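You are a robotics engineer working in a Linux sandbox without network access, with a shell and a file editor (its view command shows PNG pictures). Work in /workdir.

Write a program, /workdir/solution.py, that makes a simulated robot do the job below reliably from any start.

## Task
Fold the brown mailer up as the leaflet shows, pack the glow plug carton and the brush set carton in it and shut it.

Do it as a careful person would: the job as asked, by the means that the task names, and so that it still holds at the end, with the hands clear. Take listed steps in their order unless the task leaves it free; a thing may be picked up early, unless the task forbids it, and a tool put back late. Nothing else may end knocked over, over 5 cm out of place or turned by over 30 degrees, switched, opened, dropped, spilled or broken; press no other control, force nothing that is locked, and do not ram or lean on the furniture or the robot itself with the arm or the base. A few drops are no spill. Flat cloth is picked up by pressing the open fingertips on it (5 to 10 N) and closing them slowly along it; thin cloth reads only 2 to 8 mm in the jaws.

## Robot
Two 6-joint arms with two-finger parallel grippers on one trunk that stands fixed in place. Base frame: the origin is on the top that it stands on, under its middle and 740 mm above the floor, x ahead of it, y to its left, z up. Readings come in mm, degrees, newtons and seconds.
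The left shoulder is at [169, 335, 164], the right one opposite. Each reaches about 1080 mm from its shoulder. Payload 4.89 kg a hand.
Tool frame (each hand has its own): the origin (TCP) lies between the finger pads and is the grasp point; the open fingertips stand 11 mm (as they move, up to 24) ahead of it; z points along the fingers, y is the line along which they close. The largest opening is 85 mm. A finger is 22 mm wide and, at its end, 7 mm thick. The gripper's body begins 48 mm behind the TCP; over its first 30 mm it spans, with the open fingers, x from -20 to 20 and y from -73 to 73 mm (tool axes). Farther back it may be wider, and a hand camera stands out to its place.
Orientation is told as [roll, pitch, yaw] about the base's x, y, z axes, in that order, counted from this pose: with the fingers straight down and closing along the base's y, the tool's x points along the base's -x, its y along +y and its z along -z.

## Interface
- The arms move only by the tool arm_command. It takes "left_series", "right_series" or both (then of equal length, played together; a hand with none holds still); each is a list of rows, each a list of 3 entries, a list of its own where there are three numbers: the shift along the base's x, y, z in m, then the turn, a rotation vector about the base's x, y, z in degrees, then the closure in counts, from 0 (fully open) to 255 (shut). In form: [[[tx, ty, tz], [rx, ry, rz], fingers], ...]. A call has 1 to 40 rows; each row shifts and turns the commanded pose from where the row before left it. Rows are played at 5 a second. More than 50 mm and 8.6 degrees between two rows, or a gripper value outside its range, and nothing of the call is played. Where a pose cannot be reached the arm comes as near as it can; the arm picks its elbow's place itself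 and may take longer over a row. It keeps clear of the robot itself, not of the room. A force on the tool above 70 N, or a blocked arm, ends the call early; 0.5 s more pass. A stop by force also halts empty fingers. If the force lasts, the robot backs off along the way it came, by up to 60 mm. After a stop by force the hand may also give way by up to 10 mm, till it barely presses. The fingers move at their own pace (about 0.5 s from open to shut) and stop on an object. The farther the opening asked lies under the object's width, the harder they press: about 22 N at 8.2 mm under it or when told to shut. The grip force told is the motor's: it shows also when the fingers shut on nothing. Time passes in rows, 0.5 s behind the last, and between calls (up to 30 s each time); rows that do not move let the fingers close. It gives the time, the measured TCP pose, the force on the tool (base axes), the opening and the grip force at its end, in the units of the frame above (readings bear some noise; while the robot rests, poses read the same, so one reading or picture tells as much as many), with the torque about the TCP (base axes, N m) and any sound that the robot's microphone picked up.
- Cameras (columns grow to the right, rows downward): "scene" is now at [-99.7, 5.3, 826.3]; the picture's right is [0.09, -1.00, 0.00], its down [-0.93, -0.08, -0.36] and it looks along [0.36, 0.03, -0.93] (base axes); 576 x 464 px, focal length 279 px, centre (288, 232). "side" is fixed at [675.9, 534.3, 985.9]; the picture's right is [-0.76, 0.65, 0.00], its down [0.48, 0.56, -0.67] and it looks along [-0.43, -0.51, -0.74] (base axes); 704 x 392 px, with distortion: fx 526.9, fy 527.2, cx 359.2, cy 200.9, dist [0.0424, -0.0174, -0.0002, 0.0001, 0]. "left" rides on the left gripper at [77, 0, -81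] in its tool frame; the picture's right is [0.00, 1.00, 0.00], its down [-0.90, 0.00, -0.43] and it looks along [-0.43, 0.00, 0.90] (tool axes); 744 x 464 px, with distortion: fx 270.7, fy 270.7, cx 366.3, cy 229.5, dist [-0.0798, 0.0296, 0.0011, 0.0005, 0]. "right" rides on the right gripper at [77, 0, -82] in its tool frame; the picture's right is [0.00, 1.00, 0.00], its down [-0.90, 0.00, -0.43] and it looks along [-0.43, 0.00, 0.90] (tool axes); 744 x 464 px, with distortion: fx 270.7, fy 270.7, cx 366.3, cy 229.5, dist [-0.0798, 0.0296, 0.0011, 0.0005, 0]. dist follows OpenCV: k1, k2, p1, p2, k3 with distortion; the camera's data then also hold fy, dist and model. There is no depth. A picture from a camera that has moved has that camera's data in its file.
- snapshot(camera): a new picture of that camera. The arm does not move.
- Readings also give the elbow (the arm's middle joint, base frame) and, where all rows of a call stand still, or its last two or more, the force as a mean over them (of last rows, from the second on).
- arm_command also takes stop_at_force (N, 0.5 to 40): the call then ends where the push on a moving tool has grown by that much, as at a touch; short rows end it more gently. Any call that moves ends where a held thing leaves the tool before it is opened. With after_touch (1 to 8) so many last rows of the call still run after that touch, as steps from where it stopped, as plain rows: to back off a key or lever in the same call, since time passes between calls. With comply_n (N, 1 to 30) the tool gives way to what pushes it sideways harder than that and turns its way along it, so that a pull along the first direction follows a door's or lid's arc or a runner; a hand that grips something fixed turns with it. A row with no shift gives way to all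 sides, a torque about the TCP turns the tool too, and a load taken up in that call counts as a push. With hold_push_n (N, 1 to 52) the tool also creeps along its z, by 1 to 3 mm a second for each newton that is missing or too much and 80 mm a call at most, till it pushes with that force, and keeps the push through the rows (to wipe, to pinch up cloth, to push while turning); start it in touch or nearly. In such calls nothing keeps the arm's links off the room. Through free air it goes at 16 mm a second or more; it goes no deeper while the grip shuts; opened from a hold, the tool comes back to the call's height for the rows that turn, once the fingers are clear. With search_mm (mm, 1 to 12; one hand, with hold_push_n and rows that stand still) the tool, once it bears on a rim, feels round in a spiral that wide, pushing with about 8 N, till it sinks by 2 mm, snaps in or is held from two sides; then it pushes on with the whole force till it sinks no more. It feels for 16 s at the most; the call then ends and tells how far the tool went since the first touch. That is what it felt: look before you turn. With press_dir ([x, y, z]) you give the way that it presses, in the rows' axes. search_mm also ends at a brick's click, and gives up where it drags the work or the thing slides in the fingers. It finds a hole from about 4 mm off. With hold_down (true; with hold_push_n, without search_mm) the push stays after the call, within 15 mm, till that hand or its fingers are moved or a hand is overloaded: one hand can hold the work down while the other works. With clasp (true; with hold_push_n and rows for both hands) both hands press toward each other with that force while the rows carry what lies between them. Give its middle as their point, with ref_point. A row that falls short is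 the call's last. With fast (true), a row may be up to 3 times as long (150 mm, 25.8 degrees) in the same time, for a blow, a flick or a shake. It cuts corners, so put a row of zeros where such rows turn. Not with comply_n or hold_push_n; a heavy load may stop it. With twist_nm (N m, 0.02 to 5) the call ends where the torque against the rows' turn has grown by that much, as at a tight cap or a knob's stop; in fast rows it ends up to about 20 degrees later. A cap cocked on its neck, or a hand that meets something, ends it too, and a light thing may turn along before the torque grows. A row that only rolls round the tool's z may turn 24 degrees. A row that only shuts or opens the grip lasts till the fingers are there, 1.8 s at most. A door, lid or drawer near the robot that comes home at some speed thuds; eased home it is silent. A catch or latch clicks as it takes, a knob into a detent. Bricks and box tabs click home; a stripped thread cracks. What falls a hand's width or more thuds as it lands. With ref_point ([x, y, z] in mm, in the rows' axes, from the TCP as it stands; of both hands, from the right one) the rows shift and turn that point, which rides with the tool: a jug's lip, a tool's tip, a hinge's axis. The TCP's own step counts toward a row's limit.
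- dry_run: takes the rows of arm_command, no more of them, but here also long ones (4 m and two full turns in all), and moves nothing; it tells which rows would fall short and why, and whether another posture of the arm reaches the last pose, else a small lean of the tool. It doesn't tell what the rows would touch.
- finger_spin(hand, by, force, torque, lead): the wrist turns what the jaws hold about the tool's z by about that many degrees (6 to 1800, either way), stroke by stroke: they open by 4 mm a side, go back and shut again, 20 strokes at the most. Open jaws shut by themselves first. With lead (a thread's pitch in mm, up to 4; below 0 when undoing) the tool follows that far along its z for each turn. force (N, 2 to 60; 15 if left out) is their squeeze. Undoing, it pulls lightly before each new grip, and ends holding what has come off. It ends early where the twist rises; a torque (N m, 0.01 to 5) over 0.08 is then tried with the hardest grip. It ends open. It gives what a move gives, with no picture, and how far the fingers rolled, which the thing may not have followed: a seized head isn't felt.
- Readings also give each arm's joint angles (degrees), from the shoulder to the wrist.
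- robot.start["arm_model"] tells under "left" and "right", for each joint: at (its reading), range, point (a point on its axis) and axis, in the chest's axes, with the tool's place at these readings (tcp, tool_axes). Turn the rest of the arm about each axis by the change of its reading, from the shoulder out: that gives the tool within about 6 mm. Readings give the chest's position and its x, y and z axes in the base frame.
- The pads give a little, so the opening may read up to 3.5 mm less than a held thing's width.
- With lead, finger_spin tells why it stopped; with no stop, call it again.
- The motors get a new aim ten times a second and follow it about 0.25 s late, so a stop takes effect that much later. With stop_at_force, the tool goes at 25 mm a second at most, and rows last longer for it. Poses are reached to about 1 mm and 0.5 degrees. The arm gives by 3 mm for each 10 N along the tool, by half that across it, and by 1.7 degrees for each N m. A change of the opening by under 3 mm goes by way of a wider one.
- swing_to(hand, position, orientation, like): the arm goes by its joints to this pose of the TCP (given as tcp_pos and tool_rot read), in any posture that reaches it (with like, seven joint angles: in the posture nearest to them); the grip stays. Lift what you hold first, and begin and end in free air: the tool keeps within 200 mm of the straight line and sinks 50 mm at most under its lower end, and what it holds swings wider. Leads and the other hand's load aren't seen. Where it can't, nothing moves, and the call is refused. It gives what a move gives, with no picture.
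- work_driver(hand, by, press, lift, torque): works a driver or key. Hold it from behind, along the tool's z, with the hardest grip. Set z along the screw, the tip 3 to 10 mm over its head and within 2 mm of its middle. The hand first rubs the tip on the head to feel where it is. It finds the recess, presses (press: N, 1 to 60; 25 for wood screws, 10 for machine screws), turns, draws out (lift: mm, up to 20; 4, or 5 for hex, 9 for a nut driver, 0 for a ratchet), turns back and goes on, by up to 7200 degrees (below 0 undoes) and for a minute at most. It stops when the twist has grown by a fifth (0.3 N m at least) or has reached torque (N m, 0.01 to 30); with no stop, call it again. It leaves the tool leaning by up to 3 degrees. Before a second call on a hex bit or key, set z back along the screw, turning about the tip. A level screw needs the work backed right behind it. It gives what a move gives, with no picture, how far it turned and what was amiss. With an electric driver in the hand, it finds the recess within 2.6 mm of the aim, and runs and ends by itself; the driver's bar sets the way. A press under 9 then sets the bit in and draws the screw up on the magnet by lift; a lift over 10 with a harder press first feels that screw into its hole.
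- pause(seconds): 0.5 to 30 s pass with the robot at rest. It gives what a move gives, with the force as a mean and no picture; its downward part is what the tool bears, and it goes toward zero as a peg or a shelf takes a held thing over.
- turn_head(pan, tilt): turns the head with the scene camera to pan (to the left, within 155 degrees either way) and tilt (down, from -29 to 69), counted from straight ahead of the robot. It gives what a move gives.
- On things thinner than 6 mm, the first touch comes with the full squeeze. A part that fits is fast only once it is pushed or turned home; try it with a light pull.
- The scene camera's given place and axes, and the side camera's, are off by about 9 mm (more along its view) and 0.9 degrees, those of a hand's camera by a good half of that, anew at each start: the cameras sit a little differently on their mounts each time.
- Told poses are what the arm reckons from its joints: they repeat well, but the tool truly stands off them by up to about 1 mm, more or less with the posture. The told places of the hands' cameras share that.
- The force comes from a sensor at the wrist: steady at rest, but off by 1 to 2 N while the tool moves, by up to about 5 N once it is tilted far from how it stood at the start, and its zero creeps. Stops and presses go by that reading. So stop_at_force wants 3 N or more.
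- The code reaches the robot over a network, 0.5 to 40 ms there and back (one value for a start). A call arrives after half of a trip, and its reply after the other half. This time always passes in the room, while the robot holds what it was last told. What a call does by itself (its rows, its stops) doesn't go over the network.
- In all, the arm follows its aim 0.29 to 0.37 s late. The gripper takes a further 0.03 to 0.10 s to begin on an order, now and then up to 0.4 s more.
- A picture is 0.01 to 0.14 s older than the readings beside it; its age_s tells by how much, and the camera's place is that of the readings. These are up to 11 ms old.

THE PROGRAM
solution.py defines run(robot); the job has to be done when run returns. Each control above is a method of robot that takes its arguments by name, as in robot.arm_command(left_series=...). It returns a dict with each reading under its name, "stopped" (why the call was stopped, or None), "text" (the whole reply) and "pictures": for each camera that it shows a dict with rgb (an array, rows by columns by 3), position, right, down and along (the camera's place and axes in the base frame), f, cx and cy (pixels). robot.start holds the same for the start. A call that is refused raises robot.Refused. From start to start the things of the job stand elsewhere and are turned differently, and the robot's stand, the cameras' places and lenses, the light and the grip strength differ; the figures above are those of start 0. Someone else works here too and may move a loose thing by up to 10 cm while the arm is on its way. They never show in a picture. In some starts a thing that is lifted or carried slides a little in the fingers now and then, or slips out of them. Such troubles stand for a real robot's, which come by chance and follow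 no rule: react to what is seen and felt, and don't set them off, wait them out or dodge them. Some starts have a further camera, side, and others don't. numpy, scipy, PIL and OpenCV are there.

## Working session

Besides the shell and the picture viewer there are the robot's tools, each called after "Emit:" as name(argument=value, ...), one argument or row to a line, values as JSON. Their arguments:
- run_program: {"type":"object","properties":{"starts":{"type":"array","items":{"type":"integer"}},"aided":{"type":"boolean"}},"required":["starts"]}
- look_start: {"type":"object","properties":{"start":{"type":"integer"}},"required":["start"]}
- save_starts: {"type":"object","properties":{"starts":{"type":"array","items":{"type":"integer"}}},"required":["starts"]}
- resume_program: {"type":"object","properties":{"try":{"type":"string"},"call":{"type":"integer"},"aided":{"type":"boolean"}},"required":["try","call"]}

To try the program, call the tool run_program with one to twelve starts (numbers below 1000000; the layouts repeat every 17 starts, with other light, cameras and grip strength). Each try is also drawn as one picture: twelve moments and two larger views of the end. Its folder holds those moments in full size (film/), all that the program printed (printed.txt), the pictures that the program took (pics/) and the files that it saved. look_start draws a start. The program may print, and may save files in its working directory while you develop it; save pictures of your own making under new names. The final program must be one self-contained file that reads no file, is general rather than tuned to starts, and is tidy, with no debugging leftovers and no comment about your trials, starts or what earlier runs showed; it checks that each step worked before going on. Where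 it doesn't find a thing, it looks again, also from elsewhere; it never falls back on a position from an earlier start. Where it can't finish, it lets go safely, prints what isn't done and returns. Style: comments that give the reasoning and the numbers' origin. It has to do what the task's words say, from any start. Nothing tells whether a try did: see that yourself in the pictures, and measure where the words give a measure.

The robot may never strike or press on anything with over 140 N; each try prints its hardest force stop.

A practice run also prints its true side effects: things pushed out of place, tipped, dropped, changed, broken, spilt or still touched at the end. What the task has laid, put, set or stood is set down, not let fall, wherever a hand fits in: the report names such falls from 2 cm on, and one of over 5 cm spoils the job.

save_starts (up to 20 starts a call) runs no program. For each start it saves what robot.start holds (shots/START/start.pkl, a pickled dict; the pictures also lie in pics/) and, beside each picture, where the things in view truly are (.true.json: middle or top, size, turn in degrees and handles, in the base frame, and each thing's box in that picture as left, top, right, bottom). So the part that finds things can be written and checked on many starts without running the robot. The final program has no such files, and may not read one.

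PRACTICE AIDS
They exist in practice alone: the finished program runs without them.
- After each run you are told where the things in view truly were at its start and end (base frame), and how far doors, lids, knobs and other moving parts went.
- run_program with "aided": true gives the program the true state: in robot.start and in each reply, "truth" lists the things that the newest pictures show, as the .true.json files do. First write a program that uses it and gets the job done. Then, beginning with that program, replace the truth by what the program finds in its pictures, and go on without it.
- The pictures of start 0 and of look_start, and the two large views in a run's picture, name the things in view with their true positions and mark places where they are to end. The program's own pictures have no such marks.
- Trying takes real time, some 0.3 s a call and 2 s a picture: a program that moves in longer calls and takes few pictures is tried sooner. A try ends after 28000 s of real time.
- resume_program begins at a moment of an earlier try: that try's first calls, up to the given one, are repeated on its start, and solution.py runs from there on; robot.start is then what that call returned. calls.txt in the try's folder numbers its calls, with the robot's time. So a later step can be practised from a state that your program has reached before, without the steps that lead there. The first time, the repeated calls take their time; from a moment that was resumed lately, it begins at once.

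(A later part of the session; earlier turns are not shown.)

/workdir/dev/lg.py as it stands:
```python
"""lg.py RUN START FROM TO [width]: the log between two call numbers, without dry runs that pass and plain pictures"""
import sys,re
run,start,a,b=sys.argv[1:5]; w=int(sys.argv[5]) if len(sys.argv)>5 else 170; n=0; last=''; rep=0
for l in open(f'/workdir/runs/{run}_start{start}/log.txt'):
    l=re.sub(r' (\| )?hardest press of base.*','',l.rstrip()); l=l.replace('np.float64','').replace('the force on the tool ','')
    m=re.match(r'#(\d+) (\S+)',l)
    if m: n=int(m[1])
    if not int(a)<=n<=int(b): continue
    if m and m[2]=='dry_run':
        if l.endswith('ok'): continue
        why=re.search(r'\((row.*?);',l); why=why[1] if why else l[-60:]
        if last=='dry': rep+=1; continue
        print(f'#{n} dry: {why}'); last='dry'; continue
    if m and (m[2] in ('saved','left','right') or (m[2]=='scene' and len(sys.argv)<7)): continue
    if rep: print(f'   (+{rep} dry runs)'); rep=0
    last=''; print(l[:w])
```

```bash
cd /workdir; for s in 23 30; do grep -E "look|Trying|needs|slide" runs/085_start$s/log.txt | sed 's/np.float64//g' | cut -c1-200 | tail -18; done; echo; for s in 24 25 27 28 31; do grep -E "look" runs/085_start$s/log.txt | grep -oE "w[+-]=[0-9/-]+" | tr '\n' ' '; echo; done
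```

```text
slide Way(margin=(10.564134828368879), hand='right', s=-1, option=(58,)) [[196.0, -59.0, 71.0], [270.0, 18.0, 40.0]]
#218 look front=79 back=91 tuck=7 fe+=-33 be+=-34 fe-=-31 be-=-32 at[270.  16.  40.] err[0.1 0.1] -0.2
side_needs Way(margin=(23.80159318125976), hand='right', s=-1, option=()) [270.   16.1  39.8]
#270 look front=89 back=91 tuck=7 fe+=-33 be+=-33 fe-=88 be-=90 w-=86 o-=89 t-=88/82 i-=90/97 at[271.  16.  39.] err[0.3 0.8] -0.6
slide Way(margin=(25.0), hand='right', s=1, option=(26,)) [[271.0, 16.0, 39.0], [270.0, -108.0, -20.0]]
#283 look front=90 back=91 tuck=8 fe+=-34 be+=-31 fe-=84/90 be-=85/90 w-=86 o-=89 t-=86/82 i-=90/97 at[ 269. -108.  -21.] err[-1.5  0.3] -0.5
side_needs Way(margin=(25.0), hand='left', s=1, option=()) [ 268.7 -108.2  -20.5]
#335 look front=91 back=91 tuck=6 fe+=79/90 be+=80/90 w+=40/88 o+=89 t+=90/86 i+=90/93 fe-=83/90 be-=84/90 w-=86 o-=89 t-=85 i-=90/97 at[ 268. -108.  -21.] err[-0.8  0.5] -0.4
side_needs Way(margin=(25.0), hand='left', s=1, option=()) [ 268.4 -108.3  -21.4]
#357 look front=91 back=91 tuck=6 fe+=77/90 be+=80/90 w+=42/91 o+=89 t+=90/86 i+=90/93 fe-=84/90 be-=84/90 w-=88 o-=89 t-=85/82 i-=90/97 at[ 267. -106.  -22.] err[-1.3  0.2] -0.7
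side_needs Way(margin=(25.0), hand='left', s=1, option=()) [ 266.9 -106.3  -21.7]
#379 look front=91 back=91 tuck=6 fe+=78/90 be+=79/90 w+=42/91 o+=89 t+=90/86 i+=90/93 fe-=84/90 be-=84/90 w-=88 o-=89 t-=85/82 i-=90/97 at[ 266. -105.  -22.] err[-1.3  0.5] -0.2
side_needs Way(margin=(24.667251003116206), hand='left', s=1, option=()) [ 266.  -105.   -22.2]
#401 look front=90 back=91 tuck=6 fe+=78/90 be+=80/90 w+=43/91 o+=89 t+=90/86 i+=90/93 fe-=84/90 be-=84/90 w-=86 o-=89 t-=85/82 i-=90/98 at[ 265. -104.  -23.] err[-0.7  0.3] -0.9
side_needs Way(margin=(24.398186838733125), hand='left', s=1, option=()) [ 265.4 -103.5  -22.9]
#423 look front=90 back=91 tuck=7 fe+=79/90 be+=79/90 w+=43/91 o+=88 t+=88 i+=90/93 fe-=85/90 be-=85/90 w-=88 o-=89 t-=85/82 i-=90/98 at[ 265. -102.  -24.] err[-1.3  0. ] -0.6
side_needs Way(margin=(24.376627921762264), hand='left', s=1, option=()) [ 264.8 -102.4  -23.6]
#445 look front=90 back=91 tuck=7 fe+=77/90 be+=80/90 w+=44/91 o+=88 t+=88 i+=90/93 fe-=85/90 be-=85/90 w-=88 o-=89 t-=85/82 i-=90/98 at[ 264. -101.  -24.] err[-1.5  0. ] -0.1
slide Way(margin=(13.733140453598196), hand='right', s=-1, option=(58,)) [[197.0, -60.0, 71.0], [270.0, 18.0, 50.0]]
#202 look front=79 back=92 tuck=8 fe+=-34 be+=-37 fe-=-33 be-=-33/-37 at[269.  16.  50.] err[ 0.1 -0.1] 0.1
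side_needs Way(margin=(18.647955427677687), hand='right', s=-1, option=()) [269.1  16.   50.1]
#254 look front=90 back=92 lid=-7 fe+=-34 be+=-36 fe-=88 be-=90 w-=86 o-=90 t-=90/86 i-=90 at[269.  15.  51.] err[-1.3 -0.5] -0.3
slide Way(margin=(25.0), hand='right', s=1, option=(26,)) [[269.0, 15.0, 51.0], [270.0, -108.0, -20.0]]
#267 look front=90 back=92 lid=-8 fe+=-33 be+=-35 fe-=84/90 be-=83/90 w-=86 o-=89 t-=90/86 i-=90 at[ 269. -109.  -20.] err[ 0.7 -1.9] 0.3
side_needs Way(margin=(25.0), hand='left', s=1, option=()) [ 269.  -109.   -19.7]
#319 look front=90 back=91 fe+=78/90 be+=87 w+=33/89 o+=89 t+=90/86 i+=90/94 fe-=83/90 be-=84/90 w-=85 o-=89 t-=90/86 i-=90 at[ 270. -108.  -20.] err[ 0.1 -1.9] 0.0
side_needs Way(margin=(25.0), hand='left', s=1, option=()) [ 270.5 -107.9  -20. ]
#341 look front=90 back=91 fe+=78/90 be+=80/90 w+=37/91 o+=89 t+=90/86 i+=90/94 fe-=83/90 be-=83/90 w-=85 o-=89 t-=90/86 i-=90 at[ 272. -106.  -20.] err[ 0.1 -1.6] 0.5
side_needs Way(margin=(24.68200669022721), hand='left', s=1, option=()) [ 271.5 -106.5  -19.5]
#363 look front=90 back=91 fe+=79/90 be+=80/90 w+=35/92 o+=89 t+=90/86 i+=90/94 fe-=83/90 be-=83/90 w-=85 o-=89 t-=90/86 i-=90 at[ 272. -104.  -19.] err[ 0.3 -1.3] -0.1
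side_needs Way(margin=(23.027583999625705), hand='left', s=1, option=()) [ 271.8 -104.4  -19.1]
#385 look front=89 back=91 fe+=77/90 be+=79/90 w+=36/92 o+=88 t+=90/86 i+=90/94 fe-=83/90 be-=83/90 w-=85 o-=89 t-=90/86 i-=90 at[ 273. -104.  -19.] err[-0.1 -1.7] 0.2
side_needs Way(margin=(22.682727711399338), hand='left', s=1, option=()) [ 273.3 -103.5  -18.8]
#407 look front=89 back=91 fe+=78/90 be+=79/90 w+=34/92 o+=88 t+=90/86 i+=90/94 fe-=84/90 be-=83/90 w-=85 o-=89 t-=89 i-=90 at[ 275. -103.  -18.] err[ 0.7 -1.6] 0.7
side_needs Way(margin=(22.433349625500085), hand='left', s=1, option=()) [ 275.1 -102.7  -18.3]
#429 look front=89 back=91 fe+=79/90 be+=80/90 w+=34/92 o+=89 t+=90/86 i+=90/94 fe-=83/90 be-=83/90 w-=84 o-=89 t-=89 i-=90 at[ 277. -101.  -18.] err[ 0.4 -1.2] -0.2

w-=84 w-=87 w+=85/88 w-=93/85 w+=88 w-=86 w+=87 w-=86 w+=87 w-=87 w+=87 w-=87 w+=87 w-=87 
w+=86 w+=86 w+=87 w-=86 w+=86 w-=86 w+=86 w-=89 w+=86 w-=91 w+=86/89 w-=91 
w-=86 w-=86 w+=90 w-=87 w+=88 w-=86 w+=87 w-=86 w+=87 w-=86 w+=87 w-=86 
w-=86 w-=84 w+=88 w-=85 w+=86 w-=83 w+=86 w-=83 w+=86 w-=83/86 w+=86/89 w-=83/89 
w+=85 w+=85 w+=86 w-=90 w+=85 w-=90 w+=87 w-=90 w+=86 w-=90 w+=86/89 w-=90 
```

```bash
cd /workdir && python3 dev/lg.py 085 26 19 500 230 | head -60; echo; python3 dev/lg.py 085 24 100 150 260;  echo; python3 dev/lg.py 085 31 19 100 200 | grep -vE "^#[0-9]+ [0-9]+s"
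```

```text
#19 36s r22 tip[ 164.8 -247.5  319.9] F[-0.5 -2.   1.6] w0.0 oF[ 2.8  2.5 -1.3] el99 j7 24
#19 look  at[ 134. -174.   30.] err[-0.1 -1. ] 0.3
grasp glow plug carton [ 97.1 189.   63.7] right [272.2 723.1 380. ] (180, 0) 23.0
#21 42s l12 tip[567.2 707.8 356.8] F[ 0.2 -0.3 -0.1] w0.0 oF[-0.3 -0.9  1.6] el101 j7 -2
#23 47s r20 tip[148.3 333.1  58.6] F[-0.1 -0.8  0.7] w75.6 oF[-0.4  0.5 -0.1] el101 j7 10
hover [ 97.1 189.   63.7] [ 93.7 189.1  66.1]
#26 48s r1 tip[145.7 334.3  43.7] F[ 0.2 -0.3  0.3] w75.6 oF[-0.6  0.6  0.2] el102 j7 8
#27 50s r6 tip[145.9 334.3  16.9] F[ 0.2  0.1 -0.1] w75.6 oF[0.  0.2 0.2] el103 j7 8 stopped in row 6 (right hand): changed by as much as was asked; the commanded pose now lies on the row's line, as far along as the tool got
#28 51s r2 tip[145.7 333.3  58.4] F[ 0.1 -0.4 -0.7] w75.6 oF[-0.   0.6  0.3] el102 j7 8
grasp glow plug carton [ 93.7 189.1  66.1] right [272.2 723.1 380. ] (180, 0) 23.0
#30 53s r5 tip[146.6 334.5  57.9] F[ 0.4 -0.2  0.2] w75.6 oF[-0.   0.4 -0.1] el101 j7 8
hover [ 93.7 189.1  66.1] [ 82.6 140.5  66.9]
grasp glow plug carton [ 82.6 140.5  66.9] right [410. 320. 335.] (180, 0) 25.0
#33 dry: row 4: the arm would meet the other arm
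   (+27 dry runs)
#62 61s r30 tip[-154.9 -545.6  357. ] F[ 0.7 -0.3  0.4] w0.0 oF[ 0.5 -0.4  0.9] el101 j7 -1
#64 64s l12 tip[469.7 280.  319.8] F[ 2.5  3.1 -0.5] w0.0 oF[-0.2  0.8  0.1] el99 j7 24
#65 dry: row 4: the arm would meet the robot's body
#67 71s r29 tip[112.  296.6  58.2] F[ 0.5 -0.6  0.3] w76.0 oF[ 3.5  2.4 -1.4] el110 j7 7
hover [ 82.6 140.5  66.9] [ 83.9 141.1  66.8]
#70 72s r1 tip[113.7 297.   43.2] F[0.5 0.1 0.3] w76.0 oF[ 3.5  2.1 -1.4] el110 j7 7
#71 74s r6 tip[113.7 297.2  13.1] F[ 0.6 -0.8  0.3] w76.0 oF[ 3.9  2.6 -1.2] el112 j7 7
#72 76s r1 tip[113.7 297.    7. ] F[ 0.2 -0.4 -0.1] w52.1 oF[ 3.4  2.1 -0.9] el112 j7 7
#73 77s r1 tip[113.5 296.5  36.4] F[ 0.1 -0.2 -1.9] w52.1 oF[ 3.2  2.3 -1.6] el110 j7 7
#75 82s r21 tip[  16.7 -422.1   37.7] F[ 0.3 -0.4 -0.8] w52.1 oF[ 2.5  1.9 -1.4] el147 j7 -5
#76 84s r6 tip[  17.  -422.5    8.3] F[ 0.  -0.1 -1. ] w52.1 oF[ 2.7  1.8 -1.6] el149 j7 -5
#77 85s r1 tip[  17.  -422.6   14.7] F[ 0.9 -0.6  0.3] w76.4 oF[ 2.6  2.1 -1.5] el149 j7 -5
#78 86s r2 tip[  16.3 -422.3   60. ] F[ 0.2 -0.1 -0.2] w76.4 oF[ 2.4  2.3 -1.7] el146 j7 -5
#80 90s r13 tip[ 164.9 -247.5  320.9] F[-0.4 -2.7  1.6] w0.0 oF[ 2.6  2.7 -1.5] el99 j7 24
#83 look  at[ 135. -174.   30.] err[-0.  -1.1] 0.3
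#83 next_parking done 170s
push left [  67.5 -145.5   24.8] [-16.2  19.1   0. ]
#85 103s l33 tip[  74.2 -153.7   42.5] F[0.1 0.5 0. ] w0.0 oF[-0.4 -1.4  1.8] el80 j7 -88
#88 108s l12 tip[  63.9 -121.7   42.2] F[ 0.6  0.2 -0.1] w0.0 oF[ 0.2 -1.9  2.3] el86 j7 -87
#90 115s l33 tip[470.  280.3 319.2] F[ 3.1  1.9 -1.5] w0.0 oF[ 0.6 -2.   1.5] el99 j7 24
#93 look  at[ 130. -169.   30.] err[ 0.4 -1.1] 0.2
push left [  67.5 -145.5   24.8] [-77.5  91.6   0. ]
#95 126s l33 tip[  74.  -153.    41.5] F[0.2 0.1 0.6] w0.0 oF[ 0.5 -1.7  1.6] el82 j7 -87
#98 130s l19 tip[  62.7 -118.6    3.1] F[ 0.5 -1.7  4.2] w0.0 oF[ 0.8 -1.8  1.9] el90 j7 -86 left hand out of reach, approached as far as the arm can: row 8 (row 8: the arm would meet the other arm; short by 7.0 mm and 0.0 degrees
Trying again: the left arm fell short
#99 dry: row 1: the arm would meet the other arm
   (+2 dry runs)
#102 131s l2 tip[  62.6 -118.5    3.1] F[ 0.3 -1.8  3.7] w0.0 oF[ 0.8 -1.6  1.9] el90 j7 -86 left hand out of reach, approached as far as the arm can: row 2 (row 2: the arm would meet the other arm; short by 15.0 mm and 0.0 degree
#103 dry: row 1: the arm would meet the other arm
   (+299 dry runs)
#405 look  at[ 121. -159.   30.] err[0.  0.5] -0.1
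push left [  67.5 -145.5   24.8] [-76.9  92.1   0. ]
#406 dry: row 1: the arm would meet the other arm
   (+74 dry runs)
Trying again: the left arm finds no way to where it should go
#481 dry: row 1: the arm would meet the other arm
   (+2 dry runs)
#484 152s l2 tip[  65.  -130.1    3.1] F[ 0.4 -1.6  4.3] w0.0 oF[ 0.3 -1.7  2.3] el90 j7 -86 left hand out of reach, approached as far as the arm can: row 2 (row 2: the arm would meet the other arm; short by 15.0 mm and 0.0 degree
#485 dry: row 1: the arm would meet the other arm

#101 220s l27 tip[-152.5 -257.8  319.3] F[-0.6 -1.8 -0.2] w0.0 oF[ 0.9  2.1 30.1] el99 j7 24
#102 221s r3 tip[28.  61.6 28.5] F[-0.6 -1.  -0.6] w74.9 oF[-0.7 -2.2  0. ] el122 j7 -90 stopped in row 3 (right hand): the held thing left the tool
#103 222s r3 tip[34.5 61.9 99.2] F[-0.4  0.3 -0.5] w74.9 oF[-0.7 -2.2  0. ] el118 j7 -89
#105 230s r33 tip[-361.5  311.8  318.5] F[-0.9 -0.  -1.1] w0.0 oF[-0.3 -2.  -0.7] el99 j7 24
#108 look front=91 fe+=-30/-59 fe-=-30 at[169. 113. 160.] err[0.2 0.3] -0.4
tuck_edge_needs Way(margin=(22.054937890447803), hand='left', s=1, option=(42, 0)) [168.7 112.8 159.6]
#110 238s r22 tip[  2.9  41.3 101.1] F[ 0.1  0.3 -0.4] w0.0 oF[-1.1 -2.1 -0.4] el117 j7 -12
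#113 241s r5 tip[17.7 41.9 16.8] F[ 0.6  0.  -0.2] w0.0 oF[-0.8 -2.  -0.4] el122 j7 -10
#114 243s r5 tip[20.4 41.2  3.2] F[ 0.6  3.1 10.5] w0.0 oF[-1.2 -2.  -0.3] el122 j7 -9
#115 244s r5 tip[20.4 41.2  3. ] F[-2.   3.6 15.9] w0.0 oF[-0.9 -2.  -0.2] el122 j7 -9
#116 246s r6 tip[20.4 41.1  2.9] F[ 0.1  3.3 23.2] w0.0 oF[-1.1 -1.8 -0.3] el123 j7 -9
#117 248s r6 tip[20.4 41.1  2.8] F[-5.8  4.2 30.9] w0.0 oF[-0.9 -1.9 -0.5] el123 j7 -9
#118 250s r5 tip[20.5 41.1  2.8] F[-4.3  2.5 33. ] w0.0 oF[-1.1 -1.8 -0.8] el123 j7 -9
#120 254s l18 tip[301.7  39.4 100.9] F[-0.4  0.1  0.7] w0.0 oF[-3.8  2.6 33. ] el142 j7 81
#121 256s l5 tip[300.9  39.6  12.9] F[0.2 0.1 0.8] w0.0 oF[-3.7  2.  32.6] el151 j7 81
#122 257s l2 tip[300.5  39.6   3.5] F[-0.3  0.3  0.6] w0.0 oF[-3.9  2.1 32.6] el151 j7 81
#123 259s l5 tip[300.8  40.    0.6] F[-0.1  0.3  0.5] w0.0 oF[-3.9  2.1 32.7] el152 j7 81
#124 261s l5 tip[294.1  40.2   0.3] F[10.1  0.4  0.6] w0.0 oF[-3.5  2.1 33. ] el152 j7 79
#125 262s l4 tip[294.   40.1   0.2] F[12.2  0.9  0.4] w0.0 oF[-4.1  2.  32.6] el152 j7 79
#126 264s l13 tip[289.5  39.4  23.2] F[0.4 0.7 0. ] w0.0 oF[1.2 1.6 3.1] el149 j7 83 stopped in row 8 (right hand): passed its limit at 70 N (the readings are from after the stop)
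#127 265s r1 tip[19.7 40.9  3. ] F[-5.4 -1.9 33.9] w0.0 oF[0.2 0.9 0. ] el123 j7 -9
#128 268s l9 tip[249.1  40.9  51.5] F[0.2 0.5 0. ] w0.0 oF[-5.2 -1.7 34.7] el148 j7 84
#129 pause {'seconds': 2}
#130 272s l5 tip[288.7  40.1  97.5] F[-0.1  0.5 -0.4] w0.0 oF[-5.  -1.8 34.8] el142 j7 87
#132 276s l18 tip[-151.9 -258.6  319.7] F[ 0.2 -1.7 -0.1] w0.0 oF[-3.8 -1.5 34.1] el99 j7 24
#133 278s r3 tip[  3.2  42.5 100.7] F[ 0.  -0.4 -1. ] w0.0 oF[-0.2 -1.9 -0.5] el118 j7 -11
#135 283s r22 tip[-361.1  313.1  319.4] F[-0.8 -0.1 -0.9] w0.0 oF[ 0.1 -2.  -0.2] el99 j7 24
#138 look front=91 fe+=-31 fe-=-29 at[175. 110. 159.] err[0.  0.2] -0.5
tuck_edge_needs Way(margin=(20.703725313939003), hand='left', s=1, option=(42, 0)) [174.9 109.8 159.5]
#140 291s r22 tip[  3.3  41.2 101.9] F[ 0.1 -0.4 -0.7] w0.0 oF[-0.5 -2.  -0.5] el117 j7 -12
#143 294s r5 tip[17.8 41.1 17.6] F[ 0.4 -0.1 -0.6] w0.0 oF[ 0.2 -2.  -0.6] el122 j7 -10
#144 296s r5 tip[19.8 40.8  3.5] F[0.9 1.7 6.7] w0.0 oF[-0.1 -2.1 -0.3] el122 j7 -10
#145 298s r6 tip[19.9 40.8  3.2] F[-1.8  3.6 15.2] w0.0 oF[-0.1 -1.8 -0.4] el122 j7 -10
#146 300s r6 tip[19.9 40.8  3.1] F[-2.5  2.3 22.7] w0.0 oF[-0.4 -2.1 -0.3] el123 j7 -10
#147 302s r6 tip[19.9 40.7  3. ] F[-5.   4.1 33. ] w0.0 oF[-0.3 -2.2 -0.5] el123 j7 -10
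#148 303s r4 tip[19.9 40.7  3. ] F[-4.1  1.3 32.8] w0.0 oF[-0.3 -2.1 -0.6] el123 j7 -10
#150 308s l18 tip[301.6  38.8 101.8] F[0.6 0.1 0.7] w0.0 oF[-3.4  1.5 32.7] el142 j7 80

#19 look  at[ 119. -153.  -13.] err[-0.3  1.3] 0.4
grasp glow plug carton [139.1 260.   60.9] right [-66.5 767.7 380. ] (180, 0) 22.0
hover [139.1 260.   60.9] [140.  261.8  63.1]
#41 look  at[ 119. -153.  -13.] err[-0.1  0.9] 0.4
#41 next_parking done 109s
push left [236.  -82.5  24.8] [-73.9  30.7   0. ]
#51 look front=30/0 at[  55. -109.  -16.] err[-0.6  1.5] -0.1
tuck_edge_needs Way(margin=(-15.0), hand='left', s=1, option=(0, 0)) [  54.8 -109.4  -16.1]
Trying again: no place was found where the arms can do the next step
#54 look front=30/0 at[  55. -109.  -16.] err[-0.6  1.4] -0.1
front_needs Way(margin=(-15.0), hand='left', s=1, option=(0, 90)) [  54.8 -109.5  -16.1]
Trying again: no place was found where the arms can do the next step
#57 look front=30/0 at[  55. -109.  -16.] err[-0.6  1.4] -0.1
front_needs Way(margin=(-15.0), hand='right', s=1, option=(0, 90)) [  54.8 -109.4  -16.1]
Trying again: no place was found where the arms can do the next step
#60 look front=30/0 at[  55. -109.  -16.] err[-0.7  1.5] -0.1
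front_needs Way(margin=(-15.0), hand='left', s=-1, option=(0, 90)) [  54.8 -109.4  -16.1]
Trying again: no place was found where the arms can do the next step
#63 look front=30/0 at[  55. -109.  -16.] err[-0.7  1.4] -0.1
front_needs Way(margin=(-15.0), hand='right', s=-1, option=(0, 90)) [  54.7 -109.5  -16.1]
Trying again: no place was found where the arms can do the next step
#66 look front=30/0 at[  55. -110.  -16.] err[-0.7  1.3] -0.1
front_needs Way(margin=(-15.0), hand='left', s=1, option=(0, 180)) [  54.7 -109.5  -16.1]
Trying again: no place was found where the arms can do the next step
#69 look  at[  55. -109.  -16.] err[-0.7  1.4] -0.1
tuck_edge_needs Way(margin=(25.0), hand='left', s=-1, option=(0, 0)) [  54.8 -109.5  -16.1]
#88 pause {'seconds': 2}
#97 look tuck=39 at[  54. -110.  -16.] err[-0.3  0.9] -0.0
slide Way(margin=(25.0), hand='left', s=1, option=(0,)) [[54.0, -110.0, -16.0], [216.0, 90.0, 40.0]]
```

```bash
cd /workdir; wc -l src/*.py; ls dev; cat src/c_moves.py
```

```text
  181 src/a_geom.py
  194 src/b_arm.py
  314 src/c_moves.py
  326 src/d_see.py
  299 src/e_plan.py
  602 src/f_job.py
 1916 total
__pycache__
build.py
chain.py
clr.py
colours.py
dbg.py
dry.py
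fake.py
feas.py
full.py
geo.py
last.sh
lg.py
lib.py
lib_old.py
m.py
maps.py
off.py
pk.py
plan.py
plan_view.py
search.py
tail.sh
track.py
vis.py
# ---------------------------------------------------------------- the hand movements of each fold
# All are given in the mailer's frame, with the working hand on its +Y side.

# A crease springs back to 0.6 of the angle at which it was held for some seconds, so each is
# held at about 152 degrees to stand square afterwards. Only the tuck is spared that: the lid has
# no latch and stays shut by the friction of the tuck, which must keep its spring.
DWELL = 6
STANDING = {'front': 90, 'back': 91, 'tuck': 15}
EARS = ('back ear', 'front ear')
FLAP = ('outer', 'top', 'inner')
OPEN = {'lid': -25, 'tuck': 58}
EDGE = {'front': 65, 'tuck': 58}


def rest_pose(hand):
    """Out of the other arm's way, looking back at the work: the mat, not the brown floor, is then behind it."""
    return Pose(vec(410, SIGN[hand] * 320, 335), -SIGN[hand] * 120, 50 * heading(SIGN[hand] * 60), 0)


def second_view(hand, middle):
    """Over the blank with the camera turned half round from rest: the two pictures tell its mount's error."""
    return Pose(vec(np.clip(middle[0] + 40, 270, 330), middle[1] / 2 + SIGN[hand] * 50, 310), SIGN[hand] * 90, 0 * UP, 0)


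def idle_poses(hand):
    """At rest, or swung outwards so that the other arm can reach in beside this one's foot."""
    s = SIGN[hand]
    return [rest_pose(hand)] + [Pose(vec(60, s * 420, 380) + 370 * heading(s * a), s * (a + 200), 0 * UP, 0) for a in (0, 55, 110)]


def against(f, panel, folds, point, cam, lean=(0, 0)):
    """The shut fingertips (22 x 14 mm) laid against the outside of a panel, at this flat point."""
    rotation, shift = placed(folds)[panel]
    outward = -rotation[:, 2]
    along = outward @ tool_axes(cam, vec(*lean, 0))
    reach = 11 * abs(along[0]) + 7 * abs(along[1]) + 12 * max(0, along[2])
    return f.tip(rotation @ vec(*point, 0) + shift + reach * outward, cam, 0, lean)


def edge_pose(f, panel, y, cam, u, a=0):
    """The side of the shut fingertips at u from the hinge of a panel's free edge that stands at angle a."""
    hinge, azimuth = {'front': (-54, 180), 'tuck': (224, 0)}[panel]
    out = heading(azimuth)
    point = vec(hinge, y, CARD / 2) + (u * cosd(a) + 0.5 * sind(a)) * out + (u * sind(a) - 0.5 * cosd(a)) * UP
    return f.tip(point, cam, 0, a / 5 * out[:2], off=(-11 * np.sign(cosd(cam - azimuth)), 0))


# The blank's inner corners, where a fingertip cannot slide off, and the way into each.
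NOOKS = (((236, 82.5), 225), ((67.5, 145.5), 225), ((-67.5, 145.5), 315))


def push_way(f, nook, direction, length, cam):
    """Shoving the flat blank by an inner corner, the fingertips just clear of the table."""
    spot, inward = vec(*nook[0], 1.2), heading(nook[1])
    start = f.tip(spot - 9 * inward, cam)
    return [raised(start, 40), start, f.tip(spot, cam), f.tip(spot + length * heading(direction), cam)]


def edge_hold(f, panel, y):
    """On the base, in line with the push on that edge, leaning away from it."""
    return f.tip((30, y, CARD), 90, 0, (8, 0)) if panel == 'front' else f.tip((20, y, CARD), 90, 0, (-10, 0))


def corner_hold(f, cam):
    """On the base's far corner, the fingers wide apart so that the mailer cannot turn under them."""
    return f.tip((25, -62, CARD), cam, 75, (6, 0))


def flap_hold(f, y):
    """On the far side flap, beyond the ears, so that the lid can lie over the base."""
    return f.tip((0, y, CARD), -90, 72, (0, (y + 205) * -0.6))


def slope(panel, folds):
    """The angle between the table and the front wall or the tuck."""
    return sum(folds.get(name, 0) for name in {'front': ('front',), 'tuck': ('back', 'lid', 'tuck')}[panel])


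def pinch_pose(f, panel, folds, y, cam, slant, r=24, w=0, aside=0):
    """Pinching the front wall or the tuck at this slant, r from its crease; aside counts outwards."""
    rotation, shift = placed(folds)[panel]
    crease = rotation @ vec(PANELS[panel].hinge[0], y, CARD / 2) + shift
    out = heading(PANELS[panel].azimuth)
    tips = crease + (r * cosd(slant) + aside * sind(slant)) * out + (r * sind(slant) - aside * cosd(slant)) * UP
    return f.tip(tips, cam, w, (90 - slant) * out[:2])


def catch_way(f, panel, folds, y, cam=90):
    """Down over the panel's free edge. If the panel lies low, the outer finger gets under it and draws it up."""
    slant = np.clip(slope(panel, folds), 62, 110)
    low = EDGE[panel] * sind(max(0, slant - slope(panel, folds)))
    closing = [pinch_pose(f, panel, folds, y, cam, slant, 24 + t * low / 3.5, t * (38 + low / 3), t * 0.55 * low)
               for t in (1, 0.75, 0.5, 0.25, 0)]
    return [withdrawn(closing[0], 65), *closing]


def carry_pose(f, back, cam, r=24):
    """Holding the tuck, with lid and back wall stretched in line at this angle."""
    return pinch_pose(f, 'tuck', {'back': back}, 0, cam, np.interp(back, (0, 28, 80, 115), (62, 88, 92, 104)), r)


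def back_sweep(f, cam):
    """The fingertip starts near the tuck's end and climbs: friction then lifts the card instead of
    buckling it. Once the lid is clear of the knuckles it slides down to the wall itself. The hand
    comes down well behind, lest the knuckles meet the tuck end-on."""
    def at(a, r):
        return against(f, 'back', {'back': a}, (54 + r, 10), cam)
    there = [f.tip((262, 10, z), cam) for z in (250, 130)] + [at(a, min(204, 177 + 0.4 * a)) for a in steps(46, 128, 7.5)]
    there += [at(128, 150), at(128, 100), at(130, 50), at(145, 50), at(170, 50)]
    back = [at(140, 50), at(128, 50), at(126, 200)] + [at(a, 204) for a in steps(118, 78, 8)]
    return there, back + [raised(back[-1], 60)]


def front_sweep(f, cam):
    def at(a):
        return against(f, 'front', {'front': a}, (-54 - max(50, 64 - a / 4), 60), cam, (-15, 6))
    start = f.tip((-134, 60, 7), cam, 0, (-15, 6))
    there = [withdrawn(start, 90), start] + [at(a) for a in steps(22, 161, 10)]
    return there, [at(a) for a in (135, 115, 95, 75)] + [withdrawn(at(70), 60)]


def ear_sweep(f, ear, first=-35):
    """Squaring the walls has bent the ears outwards, the back one to behind the wing, so for that one
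    the hand lies low at first."""
    def at(a):
        x, lean = (80, (np.interp(a, (-30, 30), (0, -18)), np.interp(a, (-20, 45), (55, 42)))) if ear == 'back ear' else (-80, (-8, 25))
        return against(f, (ear, 1), {**STANDING, (ear, 1): a}, (x, np.interp(a, (-35, 20), (134, 127))), 180, lean)
    there = [at(a) for a in steps(first - 18, 153, 12)]
    return [withdrawn(there[0], 70), *there], [at(a) for a in (135, 115, 95, 75)] + [withdrawn(at(70), 70)]


def wing_sweep(f, back=STANDING['back'], first=0):
    """The hand comes in from the front and passes well outside the wing's tip."""
    def at(a):
        return against(f, ('wing', 1), {'back': back, ('wing', 1): a}, (164, 122), 180, (-32, 35))
    there = [at(a) for a in steps(min(first, 0) - 20, 153, 12)]
    start = there[0]._replace(tcp=there[0].tcp + f.axes @ vec(18, 30, 0))
    return [withdrawn(start, 90), start, *there], [at(a) for a in (135, 115, 95, 75)] + [withdrawn(at(70), 70)]


def clamp_pose(f, z=CARD, w=0, tilt=0):
    """Pinching the front wall down at its foot; tilt rocks the mailer about its far side."""
    arm = vec(0, 40.5, z)
    return f.tip(vec(-54, -90.5, 0) + turn(vec(tilt, 0, 0)) @ arm, -90, w, (0, -tilt))


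def clamp_way(f):
    """In from the front, where the knuckles pass the tuck."""
    return [f.tip((-90, -50, 130), -90, 32), f.tip((-75, -50, 82), -90, 32), clamp_pose(f, 76, 32), clamp_pose(f, 8, 32)]


def roll_way(f):
    """One finger raises the side flap, tips it over the ears and draws it down inside, the other
    backing the wall. It keeps its place on the card: dragged inwards, a fingertip folds up."""
    def at(y, z, w=30, lean=20, back=7):
        return f.tip((-20, y, z), 180, w, (-6, lean), off=(0, -w / 2 - back))

    def about(y, z, a, r):
        """The spot r from the hinge (y, z) on the outside of card that stands at angle a."""
        return y + r * cosd(a) + 1.5 * sind(a), z + r * sind(a) - 1.5 * cosd(a)
    enter = [at(245, 110, 0), at(245, 13, 0), at(219, 13, 0)]
    rise = [at(83 + 136 * cosd(a), 136 * sind(a) - 20, 0 if a < 35 else 30) for a in steps(16, 65, 7)]
    rise += [at(*about(90.5, 1.5, a, r)) for a, r in ((72, 108), (80, 103), (88, 100))]
    tip = [at(*about(90.5, 66.5, a, 34), 30, 29 - a / 10) for a in steps(100, 160, 15)]
    tip += [at(*about(84, 67, a, 20.5), w, lean, 0)
            for a, w, lean in ((170, 30, 12), (185, 30, 12), (200, 30, 11), (215, 30, 9), (232, 30, 6))]
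    home = [lock_pose(f, 42, 30, 10, 81), lock_pose(f, 34, 34, 22, 80), lock_pose(f, 26, 34, 35, 80)]
    home += [lock_pose(f, z, w, 35, y) for z, w, y in ((26, 27, 83), (27.5, 20, 85), (29, 13, 86.5), (31, 0, 87.3))]
    return enter, rise, tip, home


def lock_pose(f, z, w, lean=35, y=87.3):
    """Astride the side wall, leaning so far that the palm meets its top before the fingertips meet the base."""
    return f.tip((-21 + 1.5 * lean, y, z), 180, w, (-lean, 0))


def rim_hold(f):
    """On the outer half of the far side wall's top, outside the wing's path."""
    return f.tip((5, -92, 68), -90, 0, (0, -15), off=(-3, 0))


def opening_way(f, folds, y):
    """Holding the tuck, pull the lid back and bend the tuck forward at once; then ease both."""
    def at(lid, tuck):
        return pinch_pose(f, 'tuck', {'back': 89, 'lid': lid}, y, 90, 89 + lid + tuck)
    return ([at(*a) for a in np.linspace((folds['lid'], folds['tuck']), (-62, 110), 9)],
            [at(*a) for a in np.linspace((-55, 100), (-27, 64), 4)])


def fork_pose(f, lid, tuck, r, w, back=90):
    """Fingers astride the lid's front corner: the front one on the tuck, r from the corner, and the
    rear one on the lid, as soon as a lean of 25 degrees lets it get there."""
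    rotation, shift = placed({'back': back, 'lid': lid, 'tuck': tuck})['tuck']
    lean = np.degrees(np.arccos(r * sind(tuck) / w)) + 90 - back - lid
    return f.tip(rotation @ vec(224 + r, 0, 0) + shift, 90, w, (min(lean, 25), 0), off=(0, -w / 2))


def stroke_pose(f, lid):
    """The rear finger strokes the lid towards its front edge as it sinks; the front one passes outside the box."""
    rotation, shift = placed({'back': 90, 'lid': lid})['lid']
    return f.tip(rotation @ vec(np.interp(lid, (68, 82, 94), (185, 198, 204)), 0, 0) + shift, 90, 39, (-13, 0), off=(0, 19.5))


# Lid angle, tuck angle, r and opening on the way to shut. The tuck's end passes the front wall's top at a
# lid angle of 58 and clears it by 10 mm. The fingers close as the tuck bends, so that the rear one is not
# dragged inwards.
SHUTTING = np.array([(-15, 72, 38, 50), (5, 80, 38, 50), (25, 88, 38, 50), (34, 94, 38, 50), (42, 100, 37, 47),
                     (50, 111, 35, 43), (56, 116, 33, 39), (62, 114, 29, 39), (68, 108, 24, 39)])


def shutting_way(f, folds):
    """From wherever the lid rests: guiding the tuck in, and pressing on till it meets the floor at a lid angle of 93."""
    lid = min(folds['lid'], 80)
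    pressing = [stroke_pose(f, a) for a in steps(max(lid, 72), 94, 3)]
    if lid < 64:
        r, w = (np.interp(lid, SHUTTING[:, 0], SHUTTING[:, i]) for i in (2, 3))
        # The back wall may lean out by some degrees; it comes upright on the way.
        guiding = [fork_pose(f, *corner, np.interp(corner[0], (lid, lid + 60), (folds['back'], 90)))
                   for corner in ((lid, folds['tuck'], r, w), *SHUTTING[SHUTTING[:, 0] > lid + 4])]
    else:
        guiding = [stroke_pose(f, lid)]
    return [raised(guiding[0], 60), raised(guiding[0], 10), *guiding[1:]], pressing


Carton = namedtuple('Carton', 'name colour size')
CARTONS = (Carton('glow plug carton', 'yellow', (110, 52, 18)), Carton('brush set carton', 'blue', (78, 48, 19)))


def carton_grasp(f, carton, cam, lean, shut=False):
    """Across the carton's width, the fingertips 7 mm over the table; f has X along the carton."""
    open_ = f.tip((0, 0, 7 + 11 * sind(abs(lean))), cam, carton.size[1], (lean, 0))
    return open_._replace(w=0 if shut else carton.size[1] + 24)


def carton_corners(carton):
    return vec(*carton.size) * vec((1, 1, 0), (1, -1, 0), (-1, -1, 0), (-1, 1, 0)) / 2


def carton_shove(f, carton, direction, length, cam, lean):
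    """The shut fingers push through the carton's middle."""
    ahead = heading(direction)
    touch = -(abs(ahead) @ carton.size / 2 + 9) * ahead + (5 + 11 * sind(norm(lean))) * UP
    start, end = (f.tip(touch + by * ahead, cam, 0, lean) for by in (-12, length))
    return [raised(start, 45), start, end, raised(f.tip(touch + (length - 12) * ahead, cam, 0, lean), 45)]


def pack_pose(f, carton, cam):
    """Holding the carton along the box with its underside at the table's level."""
    return f.tip((0, 0, 7), cam, carton.size[1])._replace(w=0)


# What each step asks of the arms, for the planner: the holding hand's pose, and telling poses of
# the working hand, each with the folds that the mailer has then.

def edge_needs(f, folds, panel, y, cam):
    poses = [(edge_pose(f, panel, y, cam, EDGE[panel] + beyond, a), {**folds, panel: max(a, 20)}) for beyond, a in ((8, 0), (0, 80))]
    return edge_hold(f, panel, y), poses


def front_edge_needs(f, folds, y, cam):
    return edge_needs(f, folds, 'front', y, cam)


def tuck_edge_needs(f, folds, y, cam):
    return edge_needs(f, folds, 'tuck', y, cam)


def front_needs(f, folds, holding_cam, cam):
    there = front_sweep(f, cam)[0]
    return corner_hold(f, holding_cam), [(there[1], folds), (there[-1], {**folds, 'front': 154})]


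def back_needs(f, folds, y, cam):
    there = back_sweep(f, cam)[0]
    poses = [(there[-1], 154), (there[13], 128), (there[1], 60)] + [(carry_pose(f, a, cam), a) for a in (80, 115)]
    return flap_hold(f, y), [(catch_way(f, 'tuck', folds, 0, cam)[1], {**folds, 'back': 15})] + [(pose, {**folds, 'back': a}) for pose, a in poses]


def side_needs(f, folds):
    enter, rise, tip, home = roll_way(f)
    poses = [way[i] for way in (ear_sweep(f, EARS[0])[0], ear_sweep(f, EARS[1])[0], wing_sweep(f)[0]) for i in (1, 9, -1)]
    poses += [tip[4], home[0], lock_pose(f, 1, 0)]
    return clamp_pose(f), [(pose, folds) for pose in poses] + [(pose, {**folds, ('outer', 1): a}) for pose, a in ((enter[1], 12), (rise[4], 45))]


def open_needs(f, folds, y):
    there = opening_way(f, folds, y)[0]
    return rim_hold(f), [(there[0], folds), (there[-1], {**folds, 'lid': -62, 'tuck': 110})]


def shut_needs(f, folds):
    poses = [(fork_pose(f, *corner), {**folds, 'lid': corner[0], 'tuck': corner[1]}) for corner in [(-25, 62, 38, 50), *SHUTTING[::3]]]
    return rim_hold(f), poses + [(stroke_pose(f, 94), {**folds, 'lid': 90, 'tuck': 90})]


def handle_needs(f, folds, panel, y):
    return None, [(pose, folds) for pose in catch_way(f, panel, folds, y)[3::-3]] + [(withdrawn(catch_way(f, panel, folds, y)[-1], 70), folds)]


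def front_handle_needs(f, folds, y):
    return handle_needs(f, folds, 'front', y)


def tuck_handle_needs(f, folds, y):
    return handle_needs(f, folds, 'tuck', y)


# The front wall has a thumb notch in its middle.
OPTIONS = {front_edge_needs: [(y, cam) for y in (28, -28, 58, -58) for cam in (180, 0)],
           tuck_edge_needs: [(y, cam) for y in (0, 42, -42) for cam in (0, 180)],
           front_needs: [(holding_cam, cam) for holding_cam in (0, 180) for cam in (90, 180)],
           back_needs: [(y, cam) for y in (-205, -175) for cam in (90, -90)],
           side_needs: [()], open_needs: [(25,)], shut_needs: [()],
           front_handle_needs: [(26,), (-26,), (58,), (-58,)], tuck_handle_needs: [(0,), (40,), (-40,)]}
```

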